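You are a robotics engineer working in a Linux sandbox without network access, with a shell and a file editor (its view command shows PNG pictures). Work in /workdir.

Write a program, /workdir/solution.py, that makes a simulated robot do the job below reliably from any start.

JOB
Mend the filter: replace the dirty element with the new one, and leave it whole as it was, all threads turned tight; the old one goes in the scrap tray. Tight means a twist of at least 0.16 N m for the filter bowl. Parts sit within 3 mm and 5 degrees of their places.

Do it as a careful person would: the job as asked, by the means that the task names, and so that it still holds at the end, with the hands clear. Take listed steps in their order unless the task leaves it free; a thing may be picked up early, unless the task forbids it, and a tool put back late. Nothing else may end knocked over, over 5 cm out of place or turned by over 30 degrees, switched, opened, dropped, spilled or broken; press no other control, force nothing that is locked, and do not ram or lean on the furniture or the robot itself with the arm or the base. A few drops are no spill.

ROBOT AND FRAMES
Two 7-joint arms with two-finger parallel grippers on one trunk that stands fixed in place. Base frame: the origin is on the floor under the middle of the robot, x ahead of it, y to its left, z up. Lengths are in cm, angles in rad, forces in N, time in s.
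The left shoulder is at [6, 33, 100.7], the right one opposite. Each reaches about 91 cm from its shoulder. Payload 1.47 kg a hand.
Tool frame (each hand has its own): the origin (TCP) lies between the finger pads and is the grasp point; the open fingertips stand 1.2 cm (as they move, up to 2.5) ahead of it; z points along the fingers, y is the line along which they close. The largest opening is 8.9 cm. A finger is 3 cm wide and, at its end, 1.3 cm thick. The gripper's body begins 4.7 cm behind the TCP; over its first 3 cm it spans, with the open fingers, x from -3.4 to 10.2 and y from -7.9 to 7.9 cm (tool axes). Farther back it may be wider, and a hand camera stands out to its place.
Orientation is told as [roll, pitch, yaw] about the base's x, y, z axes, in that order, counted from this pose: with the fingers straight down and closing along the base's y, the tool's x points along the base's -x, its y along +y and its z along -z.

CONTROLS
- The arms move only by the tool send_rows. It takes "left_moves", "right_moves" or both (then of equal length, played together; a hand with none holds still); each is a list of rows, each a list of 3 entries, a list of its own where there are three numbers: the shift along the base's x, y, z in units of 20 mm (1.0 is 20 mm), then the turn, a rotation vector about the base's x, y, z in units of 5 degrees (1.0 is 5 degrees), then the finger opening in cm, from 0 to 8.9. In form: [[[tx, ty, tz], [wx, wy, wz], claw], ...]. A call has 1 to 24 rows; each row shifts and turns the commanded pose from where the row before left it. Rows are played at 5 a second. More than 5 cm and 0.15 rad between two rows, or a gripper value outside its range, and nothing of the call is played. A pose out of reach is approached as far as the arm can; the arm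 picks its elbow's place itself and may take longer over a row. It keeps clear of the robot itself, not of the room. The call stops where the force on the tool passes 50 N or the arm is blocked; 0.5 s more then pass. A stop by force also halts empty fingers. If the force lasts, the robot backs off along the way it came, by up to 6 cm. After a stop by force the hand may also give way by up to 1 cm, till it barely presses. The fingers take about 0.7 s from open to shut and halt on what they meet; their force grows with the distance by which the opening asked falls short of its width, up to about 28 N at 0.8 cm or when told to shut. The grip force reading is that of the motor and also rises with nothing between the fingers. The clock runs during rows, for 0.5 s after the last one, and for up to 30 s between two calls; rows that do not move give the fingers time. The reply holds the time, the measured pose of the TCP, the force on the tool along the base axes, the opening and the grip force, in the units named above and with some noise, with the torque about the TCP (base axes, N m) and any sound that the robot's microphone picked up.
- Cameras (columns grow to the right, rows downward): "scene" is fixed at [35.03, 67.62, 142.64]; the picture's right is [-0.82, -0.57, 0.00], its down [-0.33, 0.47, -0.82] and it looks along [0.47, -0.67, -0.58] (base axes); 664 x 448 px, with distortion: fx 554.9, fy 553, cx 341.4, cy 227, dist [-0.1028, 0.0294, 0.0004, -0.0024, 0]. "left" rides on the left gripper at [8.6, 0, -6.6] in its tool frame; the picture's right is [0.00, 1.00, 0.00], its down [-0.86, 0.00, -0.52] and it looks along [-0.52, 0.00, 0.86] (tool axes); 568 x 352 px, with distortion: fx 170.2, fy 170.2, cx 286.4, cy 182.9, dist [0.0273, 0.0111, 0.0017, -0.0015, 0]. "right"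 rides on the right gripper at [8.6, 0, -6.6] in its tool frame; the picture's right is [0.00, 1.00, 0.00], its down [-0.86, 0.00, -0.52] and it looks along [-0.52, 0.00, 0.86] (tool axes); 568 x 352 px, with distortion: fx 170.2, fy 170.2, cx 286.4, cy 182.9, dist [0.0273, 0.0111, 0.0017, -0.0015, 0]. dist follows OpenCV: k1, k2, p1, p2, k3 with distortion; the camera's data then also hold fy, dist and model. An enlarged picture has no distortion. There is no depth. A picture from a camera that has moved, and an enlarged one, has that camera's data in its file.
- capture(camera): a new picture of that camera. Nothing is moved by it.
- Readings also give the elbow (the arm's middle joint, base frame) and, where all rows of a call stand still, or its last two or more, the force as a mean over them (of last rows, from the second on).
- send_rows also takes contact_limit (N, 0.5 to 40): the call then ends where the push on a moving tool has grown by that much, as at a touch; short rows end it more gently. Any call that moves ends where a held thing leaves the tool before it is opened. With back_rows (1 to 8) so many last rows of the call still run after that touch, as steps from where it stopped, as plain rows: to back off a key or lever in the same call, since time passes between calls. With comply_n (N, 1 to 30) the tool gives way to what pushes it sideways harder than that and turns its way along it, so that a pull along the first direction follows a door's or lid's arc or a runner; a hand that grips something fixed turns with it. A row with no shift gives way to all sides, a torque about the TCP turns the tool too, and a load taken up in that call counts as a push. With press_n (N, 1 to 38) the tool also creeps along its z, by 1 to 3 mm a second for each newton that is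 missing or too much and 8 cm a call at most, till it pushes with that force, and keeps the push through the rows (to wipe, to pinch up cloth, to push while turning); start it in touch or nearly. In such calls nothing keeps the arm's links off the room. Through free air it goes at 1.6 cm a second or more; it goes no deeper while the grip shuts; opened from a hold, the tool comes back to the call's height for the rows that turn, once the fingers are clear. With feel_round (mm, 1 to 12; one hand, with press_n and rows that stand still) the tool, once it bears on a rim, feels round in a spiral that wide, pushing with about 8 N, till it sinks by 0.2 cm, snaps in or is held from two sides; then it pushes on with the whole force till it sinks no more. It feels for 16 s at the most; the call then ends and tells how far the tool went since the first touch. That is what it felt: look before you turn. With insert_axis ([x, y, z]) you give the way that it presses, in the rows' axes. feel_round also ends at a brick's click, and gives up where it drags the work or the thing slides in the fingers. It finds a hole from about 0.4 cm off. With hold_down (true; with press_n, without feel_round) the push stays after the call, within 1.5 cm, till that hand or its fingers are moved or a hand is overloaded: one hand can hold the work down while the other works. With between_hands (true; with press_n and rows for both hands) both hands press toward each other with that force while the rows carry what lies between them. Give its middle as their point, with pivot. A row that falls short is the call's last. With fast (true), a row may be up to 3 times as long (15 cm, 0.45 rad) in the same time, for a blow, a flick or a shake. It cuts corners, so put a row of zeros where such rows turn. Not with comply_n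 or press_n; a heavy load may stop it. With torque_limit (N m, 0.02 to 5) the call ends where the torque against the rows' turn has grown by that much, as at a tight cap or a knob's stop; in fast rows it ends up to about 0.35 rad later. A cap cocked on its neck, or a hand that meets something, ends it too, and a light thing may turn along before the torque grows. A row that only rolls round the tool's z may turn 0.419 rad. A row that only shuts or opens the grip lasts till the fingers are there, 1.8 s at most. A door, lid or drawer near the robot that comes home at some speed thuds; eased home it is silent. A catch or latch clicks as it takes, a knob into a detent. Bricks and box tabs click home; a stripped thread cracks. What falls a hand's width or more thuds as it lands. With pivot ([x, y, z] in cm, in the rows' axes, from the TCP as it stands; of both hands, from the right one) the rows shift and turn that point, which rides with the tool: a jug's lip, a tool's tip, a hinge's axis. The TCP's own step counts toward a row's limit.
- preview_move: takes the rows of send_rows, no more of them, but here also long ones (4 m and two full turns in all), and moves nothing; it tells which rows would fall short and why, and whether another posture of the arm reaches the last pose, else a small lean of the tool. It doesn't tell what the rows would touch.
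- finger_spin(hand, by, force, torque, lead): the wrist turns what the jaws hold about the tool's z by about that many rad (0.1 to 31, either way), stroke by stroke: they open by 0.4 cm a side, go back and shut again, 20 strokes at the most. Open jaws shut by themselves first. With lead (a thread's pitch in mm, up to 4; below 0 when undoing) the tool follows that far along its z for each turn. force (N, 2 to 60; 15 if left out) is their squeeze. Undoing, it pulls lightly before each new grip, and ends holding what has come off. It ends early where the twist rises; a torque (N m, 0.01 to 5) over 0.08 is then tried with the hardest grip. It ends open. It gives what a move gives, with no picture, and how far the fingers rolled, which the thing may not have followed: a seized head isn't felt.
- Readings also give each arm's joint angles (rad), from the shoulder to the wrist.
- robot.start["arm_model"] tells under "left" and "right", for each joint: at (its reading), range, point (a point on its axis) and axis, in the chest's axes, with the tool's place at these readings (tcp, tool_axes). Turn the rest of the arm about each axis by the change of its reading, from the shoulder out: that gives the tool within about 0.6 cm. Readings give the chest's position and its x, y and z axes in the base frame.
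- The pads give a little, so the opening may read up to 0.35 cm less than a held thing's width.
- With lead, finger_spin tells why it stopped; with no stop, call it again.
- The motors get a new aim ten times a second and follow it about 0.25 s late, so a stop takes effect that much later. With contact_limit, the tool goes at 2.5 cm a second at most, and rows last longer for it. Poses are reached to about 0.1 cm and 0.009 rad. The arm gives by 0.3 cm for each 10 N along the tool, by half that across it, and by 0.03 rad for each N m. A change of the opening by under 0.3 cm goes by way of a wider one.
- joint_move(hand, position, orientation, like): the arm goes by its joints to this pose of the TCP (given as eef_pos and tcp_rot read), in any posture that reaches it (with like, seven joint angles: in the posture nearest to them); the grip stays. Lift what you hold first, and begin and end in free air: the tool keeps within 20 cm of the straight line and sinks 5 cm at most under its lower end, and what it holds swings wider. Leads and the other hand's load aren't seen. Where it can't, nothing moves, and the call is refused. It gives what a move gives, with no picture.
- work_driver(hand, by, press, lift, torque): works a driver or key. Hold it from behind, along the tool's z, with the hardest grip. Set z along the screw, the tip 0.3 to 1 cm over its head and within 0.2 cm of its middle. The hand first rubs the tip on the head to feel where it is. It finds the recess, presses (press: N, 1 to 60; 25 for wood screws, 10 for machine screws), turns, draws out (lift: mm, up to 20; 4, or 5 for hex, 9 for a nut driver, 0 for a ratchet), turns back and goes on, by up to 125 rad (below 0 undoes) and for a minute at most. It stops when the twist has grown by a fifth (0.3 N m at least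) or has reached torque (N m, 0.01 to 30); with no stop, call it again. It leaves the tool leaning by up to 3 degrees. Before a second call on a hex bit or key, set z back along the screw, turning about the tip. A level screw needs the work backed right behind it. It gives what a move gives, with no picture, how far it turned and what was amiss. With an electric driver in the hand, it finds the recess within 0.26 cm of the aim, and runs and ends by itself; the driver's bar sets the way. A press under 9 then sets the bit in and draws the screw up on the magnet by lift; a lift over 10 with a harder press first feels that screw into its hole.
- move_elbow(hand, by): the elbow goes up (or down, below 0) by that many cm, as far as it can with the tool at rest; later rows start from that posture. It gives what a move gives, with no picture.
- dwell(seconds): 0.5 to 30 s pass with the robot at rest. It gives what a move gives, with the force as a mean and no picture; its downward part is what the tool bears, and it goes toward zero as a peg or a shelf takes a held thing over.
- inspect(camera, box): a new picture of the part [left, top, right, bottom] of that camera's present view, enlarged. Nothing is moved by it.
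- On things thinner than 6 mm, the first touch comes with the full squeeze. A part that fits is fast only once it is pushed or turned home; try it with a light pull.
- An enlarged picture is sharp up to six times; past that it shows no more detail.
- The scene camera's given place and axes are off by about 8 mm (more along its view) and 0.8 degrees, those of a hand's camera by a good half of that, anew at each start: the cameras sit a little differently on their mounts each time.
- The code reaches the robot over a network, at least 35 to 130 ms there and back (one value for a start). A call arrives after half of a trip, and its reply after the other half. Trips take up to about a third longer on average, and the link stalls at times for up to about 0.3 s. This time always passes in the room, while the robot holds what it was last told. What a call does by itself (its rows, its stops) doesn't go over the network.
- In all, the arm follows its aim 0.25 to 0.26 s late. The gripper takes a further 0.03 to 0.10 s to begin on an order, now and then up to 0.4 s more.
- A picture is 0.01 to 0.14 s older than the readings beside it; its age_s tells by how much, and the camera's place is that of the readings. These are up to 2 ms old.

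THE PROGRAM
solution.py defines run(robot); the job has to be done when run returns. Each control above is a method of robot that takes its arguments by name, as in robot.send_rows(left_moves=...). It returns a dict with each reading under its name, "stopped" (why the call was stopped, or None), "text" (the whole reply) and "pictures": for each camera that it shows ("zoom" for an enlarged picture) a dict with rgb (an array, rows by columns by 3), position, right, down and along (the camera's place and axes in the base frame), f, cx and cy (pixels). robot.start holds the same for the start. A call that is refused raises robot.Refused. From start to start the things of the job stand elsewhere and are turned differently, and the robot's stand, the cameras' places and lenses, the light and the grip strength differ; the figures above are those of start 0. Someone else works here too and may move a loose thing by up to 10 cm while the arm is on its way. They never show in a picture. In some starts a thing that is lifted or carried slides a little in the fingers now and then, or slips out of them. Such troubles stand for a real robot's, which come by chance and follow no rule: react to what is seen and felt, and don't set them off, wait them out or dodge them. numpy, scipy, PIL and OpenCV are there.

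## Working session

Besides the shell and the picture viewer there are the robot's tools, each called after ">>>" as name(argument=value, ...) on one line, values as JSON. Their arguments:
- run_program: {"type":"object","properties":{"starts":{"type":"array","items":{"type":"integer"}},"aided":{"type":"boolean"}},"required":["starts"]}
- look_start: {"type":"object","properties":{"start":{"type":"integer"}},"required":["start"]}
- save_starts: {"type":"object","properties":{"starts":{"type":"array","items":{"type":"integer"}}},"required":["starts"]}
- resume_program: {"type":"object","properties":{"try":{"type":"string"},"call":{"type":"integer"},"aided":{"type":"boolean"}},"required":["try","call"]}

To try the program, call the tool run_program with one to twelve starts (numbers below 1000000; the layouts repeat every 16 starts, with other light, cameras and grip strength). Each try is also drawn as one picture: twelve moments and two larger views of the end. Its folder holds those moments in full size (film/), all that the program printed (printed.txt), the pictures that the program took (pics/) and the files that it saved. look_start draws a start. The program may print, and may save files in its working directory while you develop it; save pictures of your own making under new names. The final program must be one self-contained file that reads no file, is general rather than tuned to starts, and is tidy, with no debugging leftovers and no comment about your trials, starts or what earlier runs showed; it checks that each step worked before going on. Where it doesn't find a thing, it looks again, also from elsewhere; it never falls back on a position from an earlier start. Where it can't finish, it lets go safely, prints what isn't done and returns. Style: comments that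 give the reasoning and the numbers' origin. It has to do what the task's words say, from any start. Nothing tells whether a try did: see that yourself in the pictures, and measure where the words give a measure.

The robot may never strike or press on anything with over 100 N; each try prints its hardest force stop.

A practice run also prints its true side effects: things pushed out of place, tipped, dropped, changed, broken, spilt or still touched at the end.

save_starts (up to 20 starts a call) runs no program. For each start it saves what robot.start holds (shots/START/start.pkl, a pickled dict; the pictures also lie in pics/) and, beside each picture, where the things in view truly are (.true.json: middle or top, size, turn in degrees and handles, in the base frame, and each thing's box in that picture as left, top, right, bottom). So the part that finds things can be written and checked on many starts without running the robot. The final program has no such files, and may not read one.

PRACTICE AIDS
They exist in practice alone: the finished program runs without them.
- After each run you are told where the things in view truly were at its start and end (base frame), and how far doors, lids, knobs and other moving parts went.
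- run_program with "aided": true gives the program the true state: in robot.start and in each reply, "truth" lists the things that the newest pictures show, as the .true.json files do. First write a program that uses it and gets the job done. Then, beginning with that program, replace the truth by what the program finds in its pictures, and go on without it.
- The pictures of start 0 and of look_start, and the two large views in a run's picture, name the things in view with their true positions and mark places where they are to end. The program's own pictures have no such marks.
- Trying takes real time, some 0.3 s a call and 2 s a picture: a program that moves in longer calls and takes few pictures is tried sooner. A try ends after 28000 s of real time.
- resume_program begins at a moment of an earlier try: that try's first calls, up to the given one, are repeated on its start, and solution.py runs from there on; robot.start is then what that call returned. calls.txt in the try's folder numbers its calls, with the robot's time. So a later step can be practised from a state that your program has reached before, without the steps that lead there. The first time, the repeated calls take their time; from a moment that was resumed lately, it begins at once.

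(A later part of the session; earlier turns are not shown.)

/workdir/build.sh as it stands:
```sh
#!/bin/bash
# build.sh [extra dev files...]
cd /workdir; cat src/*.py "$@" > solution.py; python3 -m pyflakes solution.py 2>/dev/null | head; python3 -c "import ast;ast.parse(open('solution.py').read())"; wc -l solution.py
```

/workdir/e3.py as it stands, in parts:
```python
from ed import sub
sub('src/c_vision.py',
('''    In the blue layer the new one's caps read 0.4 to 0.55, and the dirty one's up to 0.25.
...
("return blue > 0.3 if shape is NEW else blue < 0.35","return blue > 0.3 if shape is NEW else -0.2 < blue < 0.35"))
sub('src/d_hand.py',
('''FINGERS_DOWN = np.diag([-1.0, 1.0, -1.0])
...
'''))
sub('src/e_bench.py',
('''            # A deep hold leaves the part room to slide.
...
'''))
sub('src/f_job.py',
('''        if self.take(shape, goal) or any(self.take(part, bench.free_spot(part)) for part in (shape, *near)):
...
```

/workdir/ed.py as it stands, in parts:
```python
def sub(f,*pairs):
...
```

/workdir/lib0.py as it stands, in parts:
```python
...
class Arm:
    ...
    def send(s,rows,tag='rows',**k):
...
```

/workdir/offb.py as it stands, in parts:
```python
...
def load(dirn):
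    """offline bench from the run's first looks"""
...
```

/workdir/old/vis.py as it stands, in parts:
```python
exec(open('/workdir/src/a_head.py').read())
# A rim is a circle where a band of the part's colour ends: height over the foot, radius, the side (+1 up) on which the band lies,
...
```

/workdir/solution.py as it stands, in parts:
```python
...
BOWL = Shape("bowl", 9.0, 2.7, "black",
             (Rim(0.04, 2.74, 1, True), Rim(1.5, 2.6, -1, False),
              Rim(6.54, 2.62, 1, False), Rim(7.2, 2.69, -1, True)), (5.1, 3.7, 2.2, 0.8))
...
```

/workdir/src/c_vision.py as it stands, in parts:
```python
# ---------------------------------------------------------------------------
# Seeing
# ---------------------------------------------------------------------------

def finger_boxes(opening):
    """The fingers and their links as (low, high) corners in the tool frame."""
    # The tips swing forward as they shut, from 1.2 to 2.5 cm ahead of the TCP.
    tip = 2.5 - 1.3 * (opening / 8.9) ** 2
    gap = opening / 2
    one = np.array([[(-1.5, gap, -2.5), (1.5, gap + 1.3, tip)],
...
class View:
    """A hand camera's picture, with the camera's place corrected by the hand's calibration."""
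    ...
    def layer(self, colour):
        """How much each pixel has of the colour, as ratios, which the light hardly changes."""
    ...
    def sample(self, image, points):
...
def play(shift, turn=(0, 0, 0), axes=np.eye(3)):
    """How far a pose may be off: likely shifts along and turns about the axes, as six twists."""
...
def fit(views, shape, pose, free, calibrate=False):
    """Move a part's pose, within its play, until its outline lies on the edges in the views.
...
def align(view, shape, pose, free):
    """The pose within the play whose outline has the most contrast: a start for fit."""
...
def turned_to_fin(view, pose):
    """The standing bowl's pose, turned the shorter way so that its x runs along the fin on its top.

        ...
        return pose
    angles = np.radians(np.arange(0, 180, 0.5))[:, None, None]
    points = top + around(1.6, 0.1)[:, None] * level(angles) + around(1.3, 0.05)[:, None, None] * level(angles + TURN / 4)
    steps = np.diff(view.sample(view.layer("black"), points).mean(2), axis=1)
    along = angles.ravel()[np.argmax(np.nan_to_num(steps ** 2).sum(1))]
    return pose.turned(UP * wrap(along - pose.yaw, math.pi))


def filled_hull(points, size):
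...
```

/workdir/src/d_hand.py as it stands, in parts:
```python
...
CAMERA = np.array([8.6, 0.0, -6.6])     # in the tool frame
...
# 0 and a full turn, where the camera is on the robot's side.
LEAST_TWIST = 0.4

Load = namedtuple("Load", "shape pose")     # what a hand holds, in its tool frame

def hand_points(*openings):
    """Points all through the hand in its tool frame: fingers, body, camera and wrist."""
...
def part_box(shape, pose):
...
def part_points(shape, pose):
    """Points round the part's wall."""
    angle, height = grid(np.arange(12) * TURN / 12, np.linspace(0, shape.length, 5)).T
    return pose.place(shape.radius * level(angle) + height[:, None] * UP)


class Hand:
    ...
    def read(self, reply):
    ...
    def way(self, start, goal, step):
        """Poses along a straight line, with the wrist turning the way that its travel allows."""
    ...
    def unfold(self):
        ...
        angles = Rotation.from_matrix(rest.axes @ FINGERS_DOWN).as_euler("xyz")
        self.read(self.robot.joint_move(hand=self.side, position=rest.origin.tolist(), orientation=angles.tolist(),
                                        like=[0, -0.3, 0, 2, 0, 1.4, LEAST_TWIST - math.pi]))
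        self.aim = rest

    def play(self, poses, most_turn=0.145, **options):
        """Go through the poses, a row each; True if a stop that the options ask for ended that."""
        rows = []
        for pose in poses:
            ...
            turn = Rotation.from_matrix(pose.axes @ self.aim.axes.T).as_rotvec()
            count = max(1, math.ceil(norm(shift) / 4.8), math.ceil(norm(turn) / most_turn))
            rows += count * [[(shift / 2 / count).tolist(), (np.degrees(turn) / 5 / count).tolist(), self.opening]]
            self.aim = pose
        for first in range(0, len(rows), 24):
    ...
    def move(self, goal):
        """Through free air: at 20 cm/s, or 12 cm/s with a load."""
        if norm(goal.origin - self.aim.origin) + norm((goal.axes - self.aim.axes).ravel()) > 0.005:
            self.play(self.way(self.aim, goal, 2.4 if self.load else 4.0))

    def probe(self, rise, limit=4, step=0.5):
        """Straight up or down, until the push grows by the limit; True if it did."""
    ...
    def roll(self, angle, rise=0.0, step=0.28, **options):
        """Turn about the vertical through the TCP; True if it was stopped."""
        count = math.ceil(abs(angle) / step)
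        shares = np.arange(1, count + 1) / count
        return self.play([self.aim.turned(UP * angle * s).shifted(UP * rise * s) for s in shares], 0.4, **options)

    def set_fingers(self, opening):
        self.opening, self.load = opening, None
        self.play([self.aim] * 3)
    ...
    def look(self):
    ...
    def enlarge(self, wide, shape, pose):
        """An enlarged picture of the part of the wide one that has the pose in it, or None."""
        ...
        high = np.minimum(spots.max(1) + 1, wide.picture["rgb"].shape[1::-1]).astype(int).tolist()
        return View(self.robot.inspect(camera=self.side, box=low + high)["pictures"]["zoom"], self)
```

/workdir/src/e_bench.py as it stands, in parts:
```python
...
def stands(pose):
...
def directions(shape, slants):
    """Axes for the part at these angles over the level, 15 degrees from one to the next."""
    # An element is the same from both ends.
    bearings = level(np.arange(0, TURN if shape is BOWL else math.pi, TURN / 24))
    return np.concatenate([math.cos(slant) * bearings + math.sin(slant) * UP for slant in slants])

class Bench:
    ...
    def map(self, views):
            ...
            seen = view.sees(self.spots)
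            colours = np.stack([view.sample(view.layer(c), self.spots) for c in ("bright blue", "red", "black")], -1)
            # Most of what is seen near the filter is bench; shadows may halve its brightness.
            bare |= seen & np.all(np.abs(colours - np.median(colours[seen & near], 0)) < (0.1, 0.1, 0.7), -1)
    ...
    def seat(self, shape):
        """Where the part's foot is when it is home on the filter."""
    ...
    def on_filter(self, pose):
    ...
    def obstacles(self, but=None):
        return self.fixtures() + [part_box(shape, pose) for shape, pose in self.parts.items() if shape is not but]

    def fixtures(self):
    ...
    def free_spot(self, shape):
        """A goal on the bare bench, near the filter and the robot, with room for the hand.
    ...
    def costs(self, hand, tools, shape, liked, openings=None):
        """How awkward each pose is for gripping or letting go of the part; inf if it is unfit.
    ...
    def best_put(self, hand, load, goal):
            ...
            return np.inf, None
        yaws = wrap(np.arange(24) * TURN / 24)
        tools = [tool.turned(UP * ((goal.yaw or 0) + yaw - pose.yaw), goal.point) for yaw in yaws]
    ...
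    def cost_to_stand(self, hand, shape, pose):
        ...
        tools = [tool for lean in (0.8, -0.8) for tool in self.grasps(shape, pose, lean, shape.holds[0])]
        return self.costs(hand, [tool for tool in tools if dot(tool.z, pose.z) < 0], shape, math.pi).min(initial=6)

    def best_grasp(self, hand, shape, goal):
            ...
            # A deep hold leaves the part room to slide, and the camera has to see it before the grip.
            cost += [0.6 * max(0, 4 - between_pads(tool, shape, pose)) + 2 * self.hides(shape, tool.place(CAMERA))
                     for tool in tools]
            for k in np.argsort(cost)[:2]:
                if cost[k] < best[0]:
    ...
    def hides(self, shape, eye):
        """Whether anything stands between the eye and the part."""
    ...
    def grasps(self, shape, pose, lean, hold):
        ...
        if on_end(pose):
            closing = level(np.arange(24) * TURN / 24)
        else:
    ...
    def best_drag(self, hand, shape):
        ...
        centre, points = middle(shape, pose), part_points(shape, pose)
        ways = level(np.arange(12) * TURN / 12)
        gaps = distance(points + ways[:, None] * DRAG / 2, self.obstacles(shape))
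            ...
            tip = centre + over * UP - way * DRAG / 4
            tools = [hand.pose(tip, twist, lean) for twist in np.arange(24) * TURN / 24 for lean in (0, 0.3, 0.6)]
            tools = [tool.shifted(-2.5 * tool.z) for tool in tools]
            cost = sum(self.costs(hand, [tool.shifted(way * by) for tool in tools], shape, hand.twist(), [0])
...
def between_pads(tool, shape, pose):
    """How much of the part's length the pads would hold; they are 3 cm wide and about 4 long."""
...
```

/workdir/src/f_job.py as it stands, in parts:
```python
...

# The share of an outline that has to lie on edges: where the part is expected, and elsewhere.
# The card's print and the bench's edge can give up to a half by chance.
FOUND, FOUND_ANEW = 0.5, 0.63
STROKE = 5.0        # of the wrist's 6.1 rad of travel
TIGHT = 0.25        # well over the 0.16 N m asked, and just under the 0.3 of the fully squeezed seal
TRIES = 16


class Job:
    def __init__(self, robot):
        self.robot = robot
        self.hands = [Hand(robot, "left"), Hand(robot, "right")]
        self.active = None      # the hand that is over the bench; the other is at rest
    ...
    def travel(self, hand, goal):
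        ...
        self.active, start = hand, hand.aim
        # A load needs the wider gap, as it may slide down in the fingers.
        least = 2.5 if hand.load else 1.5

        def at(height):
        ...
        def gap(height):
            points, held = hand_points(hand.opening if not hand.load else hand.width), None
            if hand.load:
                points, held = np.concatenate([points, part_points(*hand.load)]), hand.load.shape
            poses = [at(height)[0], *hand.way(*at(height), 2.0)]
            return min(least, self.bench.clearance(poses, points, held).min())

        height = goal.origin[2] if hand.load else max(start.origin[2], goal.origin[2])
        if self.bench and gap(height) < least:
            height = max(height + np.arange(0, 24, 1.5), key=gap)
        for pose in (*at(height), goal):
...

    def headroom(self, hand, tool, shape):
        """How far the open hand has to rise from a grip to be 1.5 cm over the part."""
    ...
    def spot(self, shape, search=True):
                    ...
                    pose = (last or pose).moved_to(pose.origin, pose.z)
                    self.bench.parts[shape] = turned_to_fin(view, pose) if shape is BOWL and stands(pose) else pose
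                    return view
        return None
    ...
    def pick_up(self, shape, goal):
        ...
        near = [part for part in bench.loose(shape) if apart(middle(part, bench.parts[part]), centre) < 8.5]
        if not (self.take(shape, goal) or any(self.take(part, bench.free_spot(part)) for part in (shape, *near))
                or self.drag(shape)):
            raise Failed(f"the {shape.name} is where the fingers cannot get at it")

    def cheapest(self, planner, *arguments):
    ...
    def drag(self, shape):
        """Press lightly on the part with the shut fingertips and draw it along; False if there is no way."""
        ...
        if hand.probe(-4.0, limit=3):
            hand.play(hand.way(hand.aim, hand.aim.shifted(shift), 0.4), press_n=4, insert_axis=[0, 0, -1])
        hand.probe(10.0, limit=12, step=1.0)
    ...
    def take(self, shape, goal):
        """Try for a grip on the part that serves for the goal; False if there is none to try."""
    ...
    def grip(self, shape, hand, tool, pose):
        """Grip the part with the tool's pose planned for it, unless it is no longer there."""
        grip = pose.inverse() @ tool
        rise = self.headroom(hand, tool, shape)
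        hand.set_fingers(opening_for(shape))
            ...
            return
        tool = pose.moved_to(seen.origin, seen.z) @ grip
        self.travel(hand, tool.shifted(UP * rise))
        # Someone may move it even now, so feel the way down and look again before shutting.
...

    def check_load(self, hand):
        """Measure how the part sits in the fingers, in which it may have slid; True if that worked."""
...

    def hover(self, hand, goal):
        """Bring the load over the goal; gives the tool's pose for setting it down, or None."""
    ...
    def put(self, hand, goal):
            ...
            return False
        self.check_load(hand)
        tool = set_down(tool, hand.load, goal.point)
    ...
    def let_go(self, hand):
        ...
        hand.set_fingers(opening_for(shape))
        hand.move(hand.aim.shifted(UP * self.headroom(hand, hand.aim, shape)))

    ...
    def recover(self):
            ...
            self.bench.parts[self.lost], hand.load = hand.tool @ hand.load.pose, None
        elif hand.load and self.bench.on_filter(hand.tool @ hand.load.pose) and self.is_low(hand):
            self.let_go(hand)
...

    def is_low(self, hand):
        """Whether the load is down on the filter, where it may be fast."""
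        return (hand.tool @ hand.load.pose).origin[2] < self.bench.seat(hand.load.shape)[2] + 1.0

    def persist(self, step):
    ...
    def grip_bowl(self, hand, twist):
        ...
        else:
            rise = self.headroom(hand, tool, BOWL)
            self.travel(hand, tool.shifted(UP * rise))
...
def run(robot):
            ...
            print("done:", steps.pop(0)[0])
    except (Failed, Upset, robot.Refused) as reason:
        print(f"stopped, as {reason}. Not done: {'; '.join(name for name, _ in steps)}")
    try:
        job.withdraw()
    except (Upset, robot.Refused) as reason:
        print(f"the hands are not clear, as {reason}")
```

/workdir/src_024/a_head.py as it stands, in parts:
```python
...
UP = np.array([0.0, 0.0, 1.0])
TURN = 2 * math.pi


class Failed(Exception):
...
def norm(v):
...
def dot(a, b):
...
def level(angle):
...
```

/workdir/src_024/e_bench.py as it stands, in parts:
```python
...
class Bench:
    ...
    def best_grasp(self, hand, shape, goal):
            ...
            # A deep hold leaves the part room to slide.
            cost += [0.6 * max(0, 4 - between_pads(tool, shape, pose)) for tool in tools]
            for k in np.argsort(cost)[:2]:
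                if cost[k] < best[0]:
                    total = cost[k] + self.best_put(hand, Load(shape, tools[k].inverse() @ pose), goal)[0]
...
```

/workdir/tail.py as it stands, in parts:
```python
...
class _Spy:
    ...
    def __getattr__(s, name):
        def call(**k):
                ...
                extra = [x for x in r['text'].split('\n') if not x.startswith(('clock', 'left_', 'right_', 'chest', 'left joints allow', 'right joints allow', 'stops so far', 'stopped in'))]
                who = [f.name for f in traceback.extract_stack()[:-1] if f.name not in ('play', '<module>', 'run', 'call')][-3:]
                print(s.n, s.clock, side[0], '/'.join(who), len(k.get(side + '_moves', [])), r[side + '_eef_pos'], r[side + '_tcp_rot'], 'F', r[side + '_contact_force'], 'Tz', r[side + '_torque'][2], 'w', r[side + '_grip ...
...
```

```bash
cd /workdir && cp -r src src_027 && cat > e4.py <<'EOF'
from ed import sub
import re
sub('src/c_vision.py',
('''# Seeing
# ---------------------------------------------------------------------------
''','''# Seeing
# ---------------------------------------------------------------------------

# The share of an outline that has to lie on edges: where the part is expected, and elsewhere.
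# The card's print and the bench's edge can give up to a half by chance.
FOUND, FOUND_ANEW = 0.5, 0.63

'''),
('''    angles = np.radians(np.arange(0, 180, 0.5))[:, None, None]
    points = top + around(1.6, 0.1)[:, None] * level(angles) + around(1.3, 0.05)[:, None, None] * level(angles + TURN / 4)
    steps = np.diff(view.sample(view.layer("black"), points).mean(2), axis=1)
    along = angles.ravel()[np.argmax(np.nan_to_num(steps ** 2).sum(1))]
    return pose.turned(UP * wrap(along - pose.yaw, math.pi))
''','''    angles = np.radians(np.arange(0, 180, 0.5))[:, None, None]
    along = around(1.6, 0.1)[:, None] * level(angles)
    across = around(1.3, 0.05)[:, None, None] * level(angles + TURN / 4)
    steps = np.diff(view.sample(view.layer("black"), top + along + across).mean(2), axis=1)
    fin = angles.ravel()[np.argmax(np.nan_to_num(steps ** 2).sum(1))]
    return pose.turned(UP * wrap(fin - pose.yaw, math.pi))
'''))
sub('src/d_hand.py',
('''        self.read(self.robot.joint_move(hand=self.side, position=rest.origin.tolist(), orientation=angles.tolist(),
                                        like=[0, -0.3, 0, 2, 0, 1.4, LEAST_TWIST - math.pi]))
        self.aim = rest
''','''        try:
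            self.read(self.robot.joint_move(hand=self.side, position=rest.origin.tolist(),
                                            orientation=angles.tolist(), like=ELBOW_UP))
            self.aim = rest
        except self.robot.Refused:
            self.move(rest)
'''),
('''LEAST_TWIST = 0.4
''','''LEAST_TWIST = 0.4
ELBOW_UP = [0, -0.3, 0, 2, 0, 1.4, LEAST_TWIST - math.pi]      # joint angles; the rolling joints are centred
'''),
('''            count = max(1, math.ceil(norm(shift) / 4.8), math.ceil(norm(turn) / most_turn))
            rows += count * [[(shift / 2 / count).tolist(), (np.degrees(turn) / 5 / count).tolist(), self.opening]]
''','''            # A row may take 5 cm and 0.15 rad, and counts in units of 2 cm and 5 degrees.
            count = max(1, math.ceil(norm(shift) / 4.8), math.ceil(norm(turn) / most_turn))
            row = [(shift / 2 / count).tolist(), (np.degrees(turn) / 5 / count).tolist(), self.opening]
            rows += count * [row]
'''),
('''        count = math.ceil(abs(angle) / step)
        shares = np.arange(1, count + 1) / count
        return self.play([self.aim.turned(UP * angle * s).shifted(UP * rise * s) for s in shares], 0.4, **options)
''','''        count = math.ceil(abs(angle) / step)
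        shares = np.arange(1, count + 1) / count
        poses = [self.aim.turned(UP * angle * share).shifted(UP * rise * share) for share in shares]
        # A row that only rolls may turn 0.419 rad.
        return self.play(poses, most_turn=0.4, **options)
'''),
('''        return View(self.robot.inspect(camera=self.side, box=low + high)["pictures"]["zoom"], self)
''','''        return View(self.robot.inspect(camera=self.side, box=low + high)["pictures"]["zoom"], self)

    def check_load(self):
        """Measure how the part sits in the fingers, in which it may have slid; True if that worked."""
        shape, held = self.load
        wide = self.look()
        # The pads keep it centred and square, and its weight draws it downward.
        free = play((0.06, 0.06, 1.2), (0.005, 0.005, 0))
        for slid in (0, 2, 4):
            pose = (self.tool @ held).shifted(-UP * slid)
            if view := self.enlarge(wide, shape, pose):
                pose, share = fit([view], shape, align(view, shape, pose, free), free)
                if share > (FOUND_ANEW if slid else FOUND):
                    self.load = Load(shape, self.tool.inverse() @ pose)
                    return True
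        return False
'''))
s=open('src/f_job.py').read()
a=s.index('    def check_load(self, hand):');b=s.index('    def hover(self')
s=s[:a]+s[b:]
s=s.replace('self.check_load(hand)','hand.check_load()')
open('src/f_job.py','w').write(s)
sub('src/f_job.py',
('''# The share of an outline that has to lie on edges: where the part is expected, and elsewhere.
# The card's print and the bench's edge can give up to a half by chance.
FOUND, FOUND_ANEW = 0.5, 0.63
''',''),
("TRIES = 16\n","TRIES = 16          # standing a fallen part up may take several grips, each with a move\n"),
("        self.robot = robot\n",""),
("def headroom(self, hand, tool, shape):","def headroom(self, tool, shape):"),
("rise = self.headroom(hand, tool, shape)","rise = self.headroom(tool, shape)"),
("self.headroom(hand, hand.aim, shape)","self.headroom(hand.aim, shape)"),
("self.headroom(hand, tool, BOWL)","self.headroom(tool, BOWL)"),
('''            points, held = hand_points(hand.opening if not hand.load else hand.width), None
            if hand.load:
                points, held = np.concatenate([points, part_points(*hand.load)]), hand.load.shape
            poses = [at(height)[0], *hand.way(*at(height), 2.0)]
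''','''            poses = [at(height)[0], *hand.way(*at(height), 2.0)]
'''),
('''        # A load needs the wider gap, as it may slide down in the fingers.
        least = 2.5 if hand.load else 1.5
''','''        if hand.load:
            # A load is kept low, but with a wider gap, as it may slide down in the fingers.
            points = np.concatenate([hand_points(hand.width), part_points(*hand.load)])
            held, least, height = hand.load.shape, 2.5, goal.origin[2]
        else:
            points = hand_points(hand.opening)
            held, least, height = None, 1.5, max(start.origin[2], goal.origin[2])
'''),
("        height = goal.origin[2] if hand.load else max(start.origin[2], goal.origin[2])\n",""),
('''                    self.bench.parts[shape] = turned_to_fin(view, pose) if shape is BOWL and stands(pose) else pose
''','''                    if shape is BOWL and stands(pose):
                        pose = turned_to_fin(view, pose)
                    self.bench.parts[shape] = pose
'''),
("        grip = pose.inverse() @ tool\n","        on_part = pose.inverse() @ tool\n"),
("seen.z) @ grip\n","seen.z) @ on_part\n"),
('''        if not (self.take(shape, goal) or any(self.take(part, bench.free_spot(part)) for part in (shape, *near))
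                or self.drag(shape)):
''','''        if not (self.take(shape, goal)
                or any(self.take(part, bench.free_spot(part)) for part in (shape, *near))
                or self.drag(shape)):
'''),
("        elif hand.load and self.bench.on_filter(hand.tool @ hand.load.pose) and self.is_low(hand):","        elif hand.load and self.may_be_fast(hand):"),
('''    def is_low(self, hand):
        """Whether the load is down on the filter, where it may be fast."""
        return (hand.tool @ hand.load.pose).origin[2] < self.bench.seat(hand.load.shape)[2] + 1.0
''','''    def may_be_fast(self, hand):
        """Whether the load is down on the filter, from where it must not be pulled."""
        pose = hand.tool @ hand.load.pose
        return self.bench.on_filter(pose) and pose.origin[2] < self.bench.seat(hand.load.shape)[2] + 1.0
'''),
('''        if hand.load:
            hand.probe(self.bench.height - hand.aim.origin[2])
''','''        if hand.load and not self.may_be_fast(hand):
            self.put(hand, self.bench.free_spot(hand.load.shape))
        if hand.load:
            hand.probe(self.bench.height - hand.aim.origin[2])
'''),
("    except (Upset, robot.Refused) as reason:\n        print(f\"the hands","    except (Failed, Upset, robot.Refused) as reason:\n        print(f\"the hands"),
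)
for f in ('src/d_hand.py','src/f_job.py'):
    s=open(f).read()
    s=s.replace('def play(self,','def send(self,').replace('self.play(','self.send(').replace('hand.play(','hand.send(')
    open(f,'w').write(s)
sub('src/e_bench.py',
('''            colours = np.stack([view.sample(view.layer(c), self.spots) for c in ("bright blue", "red", "black")], -1)
''','''            layers = [view.layer(colour) for colour in ("bright blue", "red", "black")]
            colours = np.stack([view.sample(layer, self.spots) for layer in layers], -1)
'''),
('''        boxes = ''','''        boxes = ''') if False else ('''        return self.fixtures() + [part_box(shape, pose) for shape, pose in self.parts.items() if shape is not but]
''','''        return self.fixtures() + [part_box(*part) for part in self.parts.items() if part[0] is not but]
'''),
('''        return self.costs(hand, [tool for tool in tools if dot(tool.z, pose.z) < 0], shape, math.pi).min(initial=6)
''','''        from_top = [tool for tool in tools if dot(tool.z, pose.z) < 0]
        return self.costs(hand, from_top, shape, math.pi).min(initial=6)
'''),
('''            cost += [0.6 * max(0, 4 - between_pads(tool, shape, pose)) + 2 * self.hides(shape, tool.place(CAMERA))
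                     for tool in tools]
''','''            cost += [0.6 * max(0, 4 - between_pads(tool, shape, pose)) for tool in tools]
            cost += [2.0 * self.hides(shape, tool.place(CAMERA)) for tool in tools]
'''),
('''            tools = [hand.pose(tip, twist, lean) for twist in np.arange(24) * TURN / 24 for lean in (0, 0.3, 0.6)]
''','''            tools = [hand.pose(tip, twist, lean) for twist in ALL_ROUND for lean in (0, 0.3, 0.6)]
            # The shut fingertips are 2.5 cm ahead of the TCP.
'''),
("yaws = wrap(np.arange(24) * TURN / 24)","yaws = wrap(ALL_ROUND)"),
("closing = level(np.arange(24) * TURN / 24)","closing = level(ALL_ROUND)"),
("ways = level(np.arange(12) * TURN / 12)","ways = level(ALL_ROUND[::2])"),
("    bearings = level(np.arange(0, TURN if shape is BOWL else math.pi, TURN / 24))\n","    bearings = level(ALL_ROUND if shape is BOWL else ALL_ROUND[:12])\n"),
('"""Axes for the part at these angles over the level, 15 degrees from one to the next."""','"""Axes for the part at these angles over the level, with all bearings."""'),
)
sub('src/d_hand.py',("grid(np.arange(12) * TURN / 12, np.linspace","grid(ALL_ROUND[::2], np.linspace"))
sub('src/a_head.py',("TURN = 2 * math.pi\n","TURN = 2 * math.pi\nALL_ROUND = np.radians(np.arange(0, 360, 15))\n"))
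EOF
python3 e4.py && sed -i "s/('play', '<module>'/('send', '<module>'/" tail.py && ./build.sh && awk 'length>112{print FILENAME": "FNR": "length}' src/*.py; grep -n "play(" solution.py; python3 t21.py; sed -n 1,60p src/f_job.py
```

```text
1576 solution.py
356:def play(shift, turn=(0, 0, 0), axes=np.eye(3)):
369:    loose = play((0.5,) * 3, (0.008,) * 3) * calibrate
738:        free = play((0.06, 0.06, 1.2), (0.005, 0.005, 0))
852:            return pose.moved_to(self.seat(shape), UP), play((0.1, 0.1, 0.6), (0.02, 0.02, 0))
855:            return pose, play((1, 1, 1.5))
857:            axis, height, free = unit(pose.z * UP), shape.length / 2, play((1, 1, 0.15))
859:            axis, height, free = unit(pose.z * (1, 1, 0)), shape.radius, play((0.7, 0.7, 0.25), (0, 0, 0.2))
865:            return pose, play((0.9, 0.9, 0.9), (0.2, 0.2, 0.2))
1224:        self.bench.parts[BOWL], share = fit(views, BOWL, pose, play((1, 1, 1)), calibrate=True)
left inf None 4.548779487609863
right 3.582153572060632 (array([65.62, -4.47, 79.8 ]), array([ 0.,  0., -1.]), array([73.92, -6.7 , 86.4 ]), np.False_) 4.876398801803589
37 0.9305555555555556 {'name': 'dirty element', 'centre': [60.0, -14.6, 76.0], 'size': [3.1, 3.1, 5.0], 'yaw': 119.0, 'tilt': 90, 'foot_top_z': [73.8, 78.1]}
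inf (np.float64(5.282935201480675), Frame(origin=array([ 60.47, -13.44,  79.71]), axes=array([[-0.81, -0.53,  0.22],
       [-0.57,  0.8 , -0.19],
       [-0.08, -0.29, -0.96]])), array([-4.16, -2.4 ,  0.  ])) 1.8898873329162598
inf (np.float64(4.3209625482630685), Frame(origin=array([ 61.03, -13.92,  79.82]), axes=array([[ 0.83,  0.56,  0.  ],
       [ 0.56, -0.83,  0.  ],
       [ 0.  ,  0.  , -1.  ]])), array([-4.16, -2.4 ,  0.  ])) 1.9783809185028076

# ---------------------------------------------------------------------------
# The job
# ---------------------------------------------------------------------------

STROKE = 5.0        # of the wrist's 6.1 rad of travel
TIGHT = 0.25        # well over the 0.16 N m asked, and just under the 0.3 of the fully squeezed seal
TRIES = 16          # standing a fallen part up may take several grips, each with a move


class Job:
    def __init__(self, robot):
        self.hands = [Hand(robot, "left"), Hand(robot, "right")]
        self.active = None      # the hand that is over the bench; the other is at rest
        self.bench = None
        self.home = None        # the bowl's pose as it was found
        self.lost = None        # a part that has left the fingers and is not found yet

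    # Getting about

    def travel(self, hand, goal):
        """With the other hand at rest, go up, across and down at the lowest height that is free."""
        if self.active not in (None, hand):
            self.park()
        self.active, start = hand, hand.aim
        if hand.load:
            # A load is kept low, but with a wider gap, as it may slide down in the fingers.
            points = np.concatenate([hand_points(hand.width), part_points(*hand.load)])
            held, least, height = hand.load.shape, 2.5, goal.origin[2]
        else:
            points = hand_points(hand.opening)
            held, least, height = None, 1.5, max(start.origin[2], goal.origin[2])

        def at(height):
            return [Frame(at_height(end.origin, height), end.axes) for end in (start, goal)]

        def gap(height):
            poses = [at(height)[0], *hand.way(*at(height), 2.0)]
            return min(least, self.bench.clearance(poses, points, held).min())

        if self.bench and gap(height) < least:
            height = max(height + np.arange(0, 24, 1.5), key=gap)
        for pose in (*at(height), goal):
            hand.move(pose)

    def park(self):
        """Take the working hand to rest, and undo the drift of its elbow."""
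        hand = self.active
        self.travel(hand, hand.rest_pose(np.clip(hand.twist(), 1.2, TURN - 1.2)))
        hand.unfold()

    def nearest(self, point):
        return min(self.hands, key=lambda hand: norm(point - hand.shoulder))

    def lookouts(self):
        """Hands and their poses for a look over all that the arms reach, at shoulder height."""
        for twist, ahead, inwards in ((None, 51, (13, 33)), (math.pi, 58, (33, 13, -8))):
            for hand in self.hands:
                for inward in inwards:
                    point = hand.shoulder + (ahead, -inward * np.sign(hand.shoulder[1]), 5)
```

```bash
cd /workdir && ./build.sh && wc -l solution.py && python3 -c "import solution" && grep -n -i "truth\|open(" solution.py | head; ls runs | tail -5
```

```text
1576 solution.py
1576 solution.py
027_start41
027_start42
027_start43
027_start44
027_start45
```

```bash
cd /workdir && sed -n 1,420p solution.py
```

```text
"""Replace the element of a vacuum filter.

The bowl is unscrewed and stood on the bench, the dirty element goes into the
scrap tray, the new one onto the spigot, and the bowl is screwed on again.
Every part is found with the hand cameras by fitting its outline, is looked at
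again just before it is touched, and is set down by touch.

Lengths are in cm, angles in rad, forces in N and twists in N m; all are in the
base frame unless said otherwise.
"""
import itertools
import math
from collections import namedtuple

import cv2
import numpy as np
from scipy import ndimage
from scipy.spatial.transform import Rotation

UP = np.array([0.0, 0.0, 1.0])
TURN = 2 * math.pi
ALL_ROUND = np.radians(np.arange(0, 360, 15))


class Failed(Exception):
    """A step cannot be finished."""


class Upset(Exception):
    """A part has left the fingers or a move was stopped: look again and go on from there."""


# ---------------------------------------------------------------------------
# Geometry
# ---------------------------------------------------------------------------

def norm(v):
    return np.linalg.norm(v, axis=-1)


def unit(v):
    return v / np.maximum(norm(v), 1e-9)[..., None]


def dot(a, b):
    return np.sum(a * b, axis=-1)


def apart(a, b):
    """Horizontal distance."""
    return norm((a - b)[..., :2])


def level(angle):
    """The horizontal unit vector with this bearing."""
    return np.stack([np.cos(angle), np.sin(angle), np.zeros_like(angle)], -1)


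def bearing(v):
    return math.atan2(v[1], v[0])


def wrap(angle, period=TURN):
    return (angle + period / 2) % period - period / 2


def at_height(p, z):
    return np.array([p[0], p[1], z])


def rotation(vector):
    return Rotation.from_rotvec(vector).as_matrix()


def swing(a, b):
    """The shortest rotation vector that turns direction a into direction b."""
    normal = np.cross(a, b + [1e-7, 0, 0])
    return unit(normal) * math.atan2(norm(normal), dot(a, b))


def grid(*ranges):
    """All combinations of the values, one to a row."""
    return np.stack(np.meshgrid(*ranges, indexing="ij"), -1).reshape(-1, len(ranges))


def around(reach, step):
    count = round(reach / step)
    return np.arange(-count, count + 1) * step


class Frame(namedtuple("Frame", "origin axes")):
    """A pose. A part's origin is the middle of its foot and its z points to its top."""

    @property
    def z(self):
        return self.axes[:, 2]

    @property
    def yaw(self):
        return bearing(self.axes[:, 0])

    def place(self, points):
        return self.origin + np.asarray(points) @ self.axes.T

    def __matmul__(self, inner):
        return Frame(self.place(inner.origin), self.axes @ inner.axes)

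    def inverse(self):
        return Frame(-self.origin @ self.axes, self.axes.T)

    def shifted(self, by):
        return Frame(self.origin + by, self.axes)

    def turned(self, vector, pivot=None):
        pivot = self.origin if pivot is None else pivot
        turn = rotation(vector)
        return Frame(pivot + turn @ (self.origin - pivot), turn @ self.axes)

    def moved_to(self, origin, z):
        return Frame(origin, rotation(swing(self.z, z)) @ self.axes)


def upright(foot, yaw=0.0):
    return Frame(foot, rotation(UP * yaw))


Box = namedtuple("Box", "frame low high")


def distance(points, boxes):
    """From each point to the nearest box; below zero inside one."""
    nearest = np.full(points.shape[:-1], np.inf)
    for frame, low, high in boxes:
        local = (points - frame.origin) @ frame.axes
        out = np.maximum(low - local, local - high)
        nearest = np.minimum(nearest, norm(np.maximum(out, 0)) + np.minimum(out.max(-1), 0))
    return nearest


def fill(low, high, step=2.0):
    """Points all through a box, its corners among them."""
    return grid(*[np.linspace(a, b, math.ceil(abs(b - a) / step) + 1) for a, b in zip(low, high)])


# ---------------------------------------------------------------------------
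# The things of the job; their sizes were measured in enlarged pictures
# ---------------------------------------------------------------------------

# Each part is a cylinder with two coloured bands, and is known by their four rims. A rim has
# a height over the foot, a radius, and the side (+1 is up) on which its band lies; an outer
# rim also bounds an end face.
Rim = namedtuple("Rim", "height radius side outer")
# holds: how far over the foot the TCP may grip it, the usual place first.
Shape = namedtuple("Shape", "name length radius colour rims holds")

BOWL = Shape("bowl", 9.0, 2.7, "black",
             (Rim(0.04, 2.74, 1, True), Rim(1.5, 2.6, -1, False),
              Rim(6.54, 2.62, 1, False), Rim(7.2, 2.69, -1, True)), (5.1, 3.7, 2.2, 0.8))
CAPS = (Rim(0.0, 1.55, 1, True), Rim(0.42, 1.45, -1, False),
        Rim(4.5, 1.54, 1, False), Rim(4.87, 1.54, -1, True))
NEW = Shape("new element", 5.0, 1.55, "bright blue", CAPS, (3.3, 4.2, 5.2, 5.9))
OLD = Shape("dirty element", 5.0, 1.55, "dull blue", CAPS, NEW.holds)

# The step in a colour's layer (see View.layer) that makes a clear edge: about a third of
# that between a band and the grey bench.
EDGE = {"black": 0.35, "bright blue": 0.18, "dull blue": 0.08}

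BOWL_SEAT = 4.5     # the tight bowl's foot, over the bench
BOSS_TOP = 5.5      # the brass boss, on which an element stands
SPIGOT_TOP = 7.1
PITCH = 0.2         # of the bowl's thread
THREAD_TURNS = 3
TRAY_SIZE = np.array([14.0, 11.0])
TRAY_RIM = 3.5
TRAY_FLOOR = 0.4

# The fixed machine as boxes (low corner, high corner). The origin is on the bench under the
# filter's axis, and x points from there squarely at the motor.
MACHINE = np.array([
    [(-4.0, -6.0, 0), (4.0, 6.0, 0.5)],             # the filter's plate
    [(-3.3, -4.0, 0), (3.3, 4.0, BOWL_SEAT)],       # its head
    [(-1.0, -7.0, 0), (1.0, 5.5, 3.6)],             # its ports
    [(-2.2, -2.2, 0), (2.2, 2.2, BOSS_TOP)],
    [(-0.7, -0.7, 0), (0.7, 0.7, SPIGOT_TOP)],
    [(-0.7, -10.0, 0), (1.1, -7.0, 3.4)],           # the hose, a quarter circle
    [(0.2, -12.0, 0), (2.7, -10.0, 3.4)],
    [(2.0, -13.8, 0), (8.0, -11.8, 3.4)],
    [(7.0, -20.0, 0), (17.0, 7.0, 0.5)],            # the pump's plate
    [(7.7, -17.2, 0), (16.3, 5.3, 9.5)],            # motor and pump
    [(10.5, -16.5, 0), (13.8, -10.3, 16.4)],        # gauge
    [(20.0, -80.0, 0), (60.0, 80.0, 27.0)],         # the card stands behind the pump: keep out
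])
MOTOR = np.array([12.0, -2.0, 4.8])                 # the middle of the blue motor


# ---------------------------------------------------------------------------
# Seeing
# ---------------------------------------------------------------------------

# The share of an outline that has to lie on edges: where the part is expected, and elsewhere.
# The card's print and the bench's edge can give up to a half by chance.
FOUND, FOUND_ANEW = 0.5, 0.63


def finger_boxes(opening):
    """The fingers and their links as (low, high) corners in the tool frame."""
    # The tips swing forward as they shut, from 1.2 to 2.5 cm ahead of the TCP.
    tip = 2.5 - 1.3 * (opening / 8.9) ** 2
    gap = opening / 2
    one = np.array([[(-1.5, gap, -2.5), (1.5, gap + 1.3, tip)],
                    [(-1.8, gap + 0.3, -7.0), (1.8, gap + 3.3, -1.2)]])
    return np.concatenate([one, one * (1, -1, 1)])


class View:
    """A hand camera's picture, with the camera's place corrected by the hand's calibration."""

    def __init__(self, picture, hand):
        self.picture, self.hand = picture, hand
        self.tool, self.opening = hand.tool, hand.width
        self.told = Frame(np.array(picture["position"], float),
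                          np.array([picture[k] for k in ("right", "down", "along")], float).T)
        self.layers = {}

    @property
    def camera(self):
        return self.told @ self.hand.mount

    def project(self, points):
        """Column and row of each point."""
        pic, camera = self.picture, self.camera
        local = (points - camera.origin) @ camera.axes
        depth = np.maximum(local[..., 2], 1e-3)
        x, y = np.clip(local[..., 0] / depth, -3, 3), np.clip(local[..., 1] / depth, -3, 3)
        if "dist" in pic:
            k1, k2, p1, p2, k3 = pic["dist"]
            r2 = x * x + y * y
            gain = 1 + r2 * (k1 + r2 * (k2 + r2 * k3))
            x, y = (x * gain + 2 * p1 * x * y + p2 * (r2 + 2 * x * x),
                    y * gain + 2 * p2 * x * y + p1 * (r2 + 2 * y * y))
        return pic["f"] * x + pic["cx"], pic.get("fy", pic["f"]) * y + pic["cy"]

    def pixel(self, point):
        """The size of a pixel at that point."""
        return max(dot(point - self.camera.origin, self.camera.z), 1.0) / self.picture["f"]

    def layer(self, colour):
        """How much each pixel has of the colour, as ratios, which the light hardly changes."""
        if colour not in self.layers:
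            smooth = cv2.GaussianBlur(self.picture["rgb"].astype(np.float32), (0, 0), 0.7)
            r, g, b = smooth.transpose(2, 0, 1)
            # The added 15 and 30 keep the grain of dark pixels down.
            if colour == "black":
                self.layers[colour] = -np.log((r + g + b) / 3 + 15)
            elif colour == "red":
                self.layers[colour] = (r - (g + b) / 2) / (r + (g + b) / 2 + 30)
            else:
                self.layers[colour] = (b - r) / (b + r + 30)
        return self.layers[colour]

    def sample(self, image, points):
        column, row = self.project(points)
        return ndimage.map_coordinates(image, [row, column], order=1, cval=np.nan)

    def sees(self, points):
        """Which points are in the picture and not behind the gripper."""
        column, row = self.project(points)
        rows, columns = self.picture["rgb"].shape[:2]
        seen = (column > 2) & (column < columns - 3) & (row > 2) & (row < rows - 3)
        eye = self.tool.inverse().place(self.camera.origin)
        ray = self.tool.inverse().place(points) - eye + 1e-9
        for low, high in [*finger_boxes(self.opening), ((-3.4, -8, -12), (3.4, 8, -4.7))]:
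            a, b = (low - eye) / ray, (high - eye) / ray
            enter, leave = np.minimum(a, b).max(-1), np.maximum(a, b).min(-1)
            seen &= (enter > leave) | (enter > 1) | (leave < 0)
        return seen


def outline(shape, foot, axis, eye, count):
    """Points on the edges of a part's bands as seen from the eye, for one pose or many.

    Also gives, for each, the direction across the edge into the band, and whether it shows.
    """
    foot, axis = foot[..., None, :], axis[..., None, :]
    above = dot(eye - foot, axis)
    aside = eye - foot - above[..., None] * axis + 1e-6
    toward = unit(aside)
    across = np.cross(axis, toward)
    # The wall shows as far round as the line of sight grazes it; end on, it does not show.
    graze = np.arccos(np.minimum(1, shape.radius / norm(aside)))
    wall = graze > 0.4
    spread = np.linspace(-1, 1, count)
    points, normals, shown = [], [], []
    for rim in shape.rims:
        # Of an end that faces the eye the far half is an edge; of other rims the near half.
        face = rim.outer & ((above - rim.height) * rim.side < 0)
        angle = np.where(face, math.pi + spread * (math.pi - graze), spread * graze * 0.85)
        radial = np.cos(angle)[..., None] * toward + np.sin(angle)[..., None] * across
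        point = foot + rim.height * axis + rim.radius * radial
        normal = unit(np.cross(np.cross(axis, radial), point - eye))
        points.append(point)
        normals.append(normal * np.sign(dot(normal, rim.side * axis - rim.outer * radial))[..., None])
        shown.append(np.broadcast_to(face | wall, angle.shape))
    flanks = np.repeat([-1, 1], count // 8)
    share = np.tile(np.linspace(0, 1, count // 8 + 2)[1:-1], 2)[:, None]
    for low, high in (shape.rims[:2], shape.rims[2:]):
        angle = graze * flanks
        radial = np.cos(angle)[..., None] * toward + np.sin(angle)[..., None] * across
        height = low.height + share * (high.height - low.height)
        points.append(foot + height * axis + max(low.radius, high.radius) * radial)
        normals.append(-radial)
        shown.append(np.broadcast_to(wall, angle.shape))
    return np.concatenate(points, -2), np.concatenate(normals, -2), np.concatenate(shown, -1)


def contrast(view, shape, feet, axes, offset):
    """For many poses, how well the picture steps into the part's colour along their outline."""
    layer, scores = view.layer(shape.colour), []
    for first in range(0, len(feet), 4000):
        batch = slice(first, first + 4000)
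        points, normals, shown = outline(shape, feet[batch], axes[batch], view.camera.origin, 9)
        step = view.sample(layer, points + offset * normals) - view.sample(layer, points - offset * normals)
        step = np.nan_to_num(np.tanh(step / EDGE[shape.colour])) * shown
        # A lone ring, seen end on, is weaker evidence than a whole outline.
        scores.append(step.sum(-1) / np.maximum(shown.sum(-1), 18))
    return np.concatenate(scores)


def edges(view, shape, pose, reach):
    """Search across the outline for the picture's edges.

    Gives the outline's points in sight, their normals, and how far along these an edge lies
    (nan where there is none).
    """
    points, normals, shown = outline(shape, pose.origin, pose.z, view.camera.origin, 32)
    shown = shown & view.sees(points)
    points, normals = points[shown], normals[shown]
    step = view.pixel(middle(shape, pose)) / 2
    steps = around(max(reach, 3 * step) + 4 * step, step)
    profile = view.sample(view.layer(shape.colour), points[:, None] + steps[:, None] * normals[:, None])
    rise = np.nan_to_num(profile[:, 8:] - profile[:, :-8]) / EDGE[shape.colour]
    steps = steps[4:-4]
    # Take the nearest strong rise, and place it by its centre of weight.
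    peak = np.argmax(np.tanh(rise / 3) * np.exp(-0.5 * (steps / steps[-1]) ** 2), axis=1)
    near = np.abs(np.arange(len(steps)) - peak[:, None]) <= 4
    strength = (rise * near).max(1, initial=0)
    weight = np.maximum(rise - 0.5 * strength[:, None], 0) * near + 1e-9
    shift = (weight * steps).sum(1) / weight.sum(1)
    return points, normals, np.where(strength > 0.5, shift, np.nan)


def middle(shape, pose):
    return pose.origin + pose.z * shape.length / 2


def play(shift, turn=(0, 0, 0), axes=np.eye(3)):
    """How far a pose may be off: likely shifts along and turns about the axes, as six twists."""
    return np.diag([*shift, *turn]) @ np.kron(np.eye(2), axes.T)


def fit(views, shape, pose, free, calibrate=False):
    """Move a part's pose, within its play, until its outline lies on the edges in the views.

    With calibrate, the camera's place on the hand is fitted too. Gives the pose and the share
    of the outline that lies on an edge.
    """
    hand = views[0].hand
    # A hand camera is off by about 0.5 cm and 0.008 rad.
    loose = play((0.5,) * 3, (0.008,) * 3) * calibrate
    # Unknowns, each in units of its likely size: 6 of the part, 6 of the camera, and 1 for
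    # blur, which makes all bands look wider or narrower (by some 0.03 cm).
    total = np.zeros(13)
    for reach in (0.4, 0.25, 0.15, 0.1, 0.1):
        slopes, shifts = [], []
        for view in views:
            points, normals, shift = edges(view, shape, pose, reach)
            eye, axes = view.camera
            by_part = np.hstack([normals, np.cross(points - middle(shape, pose), normals)])
            by_camera = -np.hstack([normals @ axes, np.cross(points - eye, normals) @ axes])
            slopes.append(np.hstack([by_part @ free.T, by_camera @ loose, np.full((len(shift), 1), 0.03)]))
            shifts.append(shift)
        slopes, shifts = np.concatenate(slopes), np.concatenate(shifts)
        found = ~np.isnan(shifts)
        slopes, shifts = slopes[found], shifts[found]
        change = np.zeros(13)
        total[12] = 0
        for _ in range(5):
            # Stray edges count for little. Neighbours err alike, so each counts as 0.15 cm off.
            weight = 1 / (1 + ((shifts - slopes @ change) / (reach / 3)) ** 2) / 0.15 ** 2
            change = np.linalg.solve(slopes.T @ (slopes * weight[:, None]) + np.eye(13),
                                     slopes.T @ (weight * shifts) - total)
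        total += change
        twist, correction = change[:6] @ free, change[6:12] @ loose
        pose = pose.turned(twist[3:], middle(shape, pose)).shifted(twist[:3])
        hand.mount = hand.mount @ Frame(correction[:3], rotation(correction[3:]))
    close = np.abs(shifts - slopes @ change) < max(0.06, views[0].pixel(middle(shape, pose)))
    return pose, close.sum() / max(len(found), 40)


def align(view, shape, pose, free):
    """The pose within the play whose outline has the most contrast: a start for fit."""
    scatter = np.random.default_rng(0).uniform(-1, 1, (3000, 6)) @ free
    # All over the play at first, and then ever closer round the best so far.
    for spread, offset in ((1.3, 0.25), (0.5, 0.15), (0.2, 0.15)):
        axes = Rotation.from_rotvec(spread * scatter[:, 3:]).apply(pose.z)
        feet = middle(shape, pose) + spread * scatter[:, :3] - axes * shape.length / 2
        best = np.argmax(contrast(view, shape, feet, axes, offset))
        pose = pose.moved_to(feet[best], axes[best])
    return pose


def has_colour(view, shape, pose):
    """Whether the bands in that pose have this part's colour, which alone tells the elements apart.

    In the blue layer the new one's caps read 0.4 to 0.55, the dirty one's and the bowl's bands
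    -0.1 to 0.25, and the red tray, on whose rims an outline may happen to fit, under -0.4.
    """
    points, normals, shown = outline(shape, pose.origin, pose.z, view.camera.origin, 32)
    within = (points + 0.15 * normals)[shown & view.sees(points)]
    blue = np.nanmedian(view.sample(view.layer("bright blue"), within))
```

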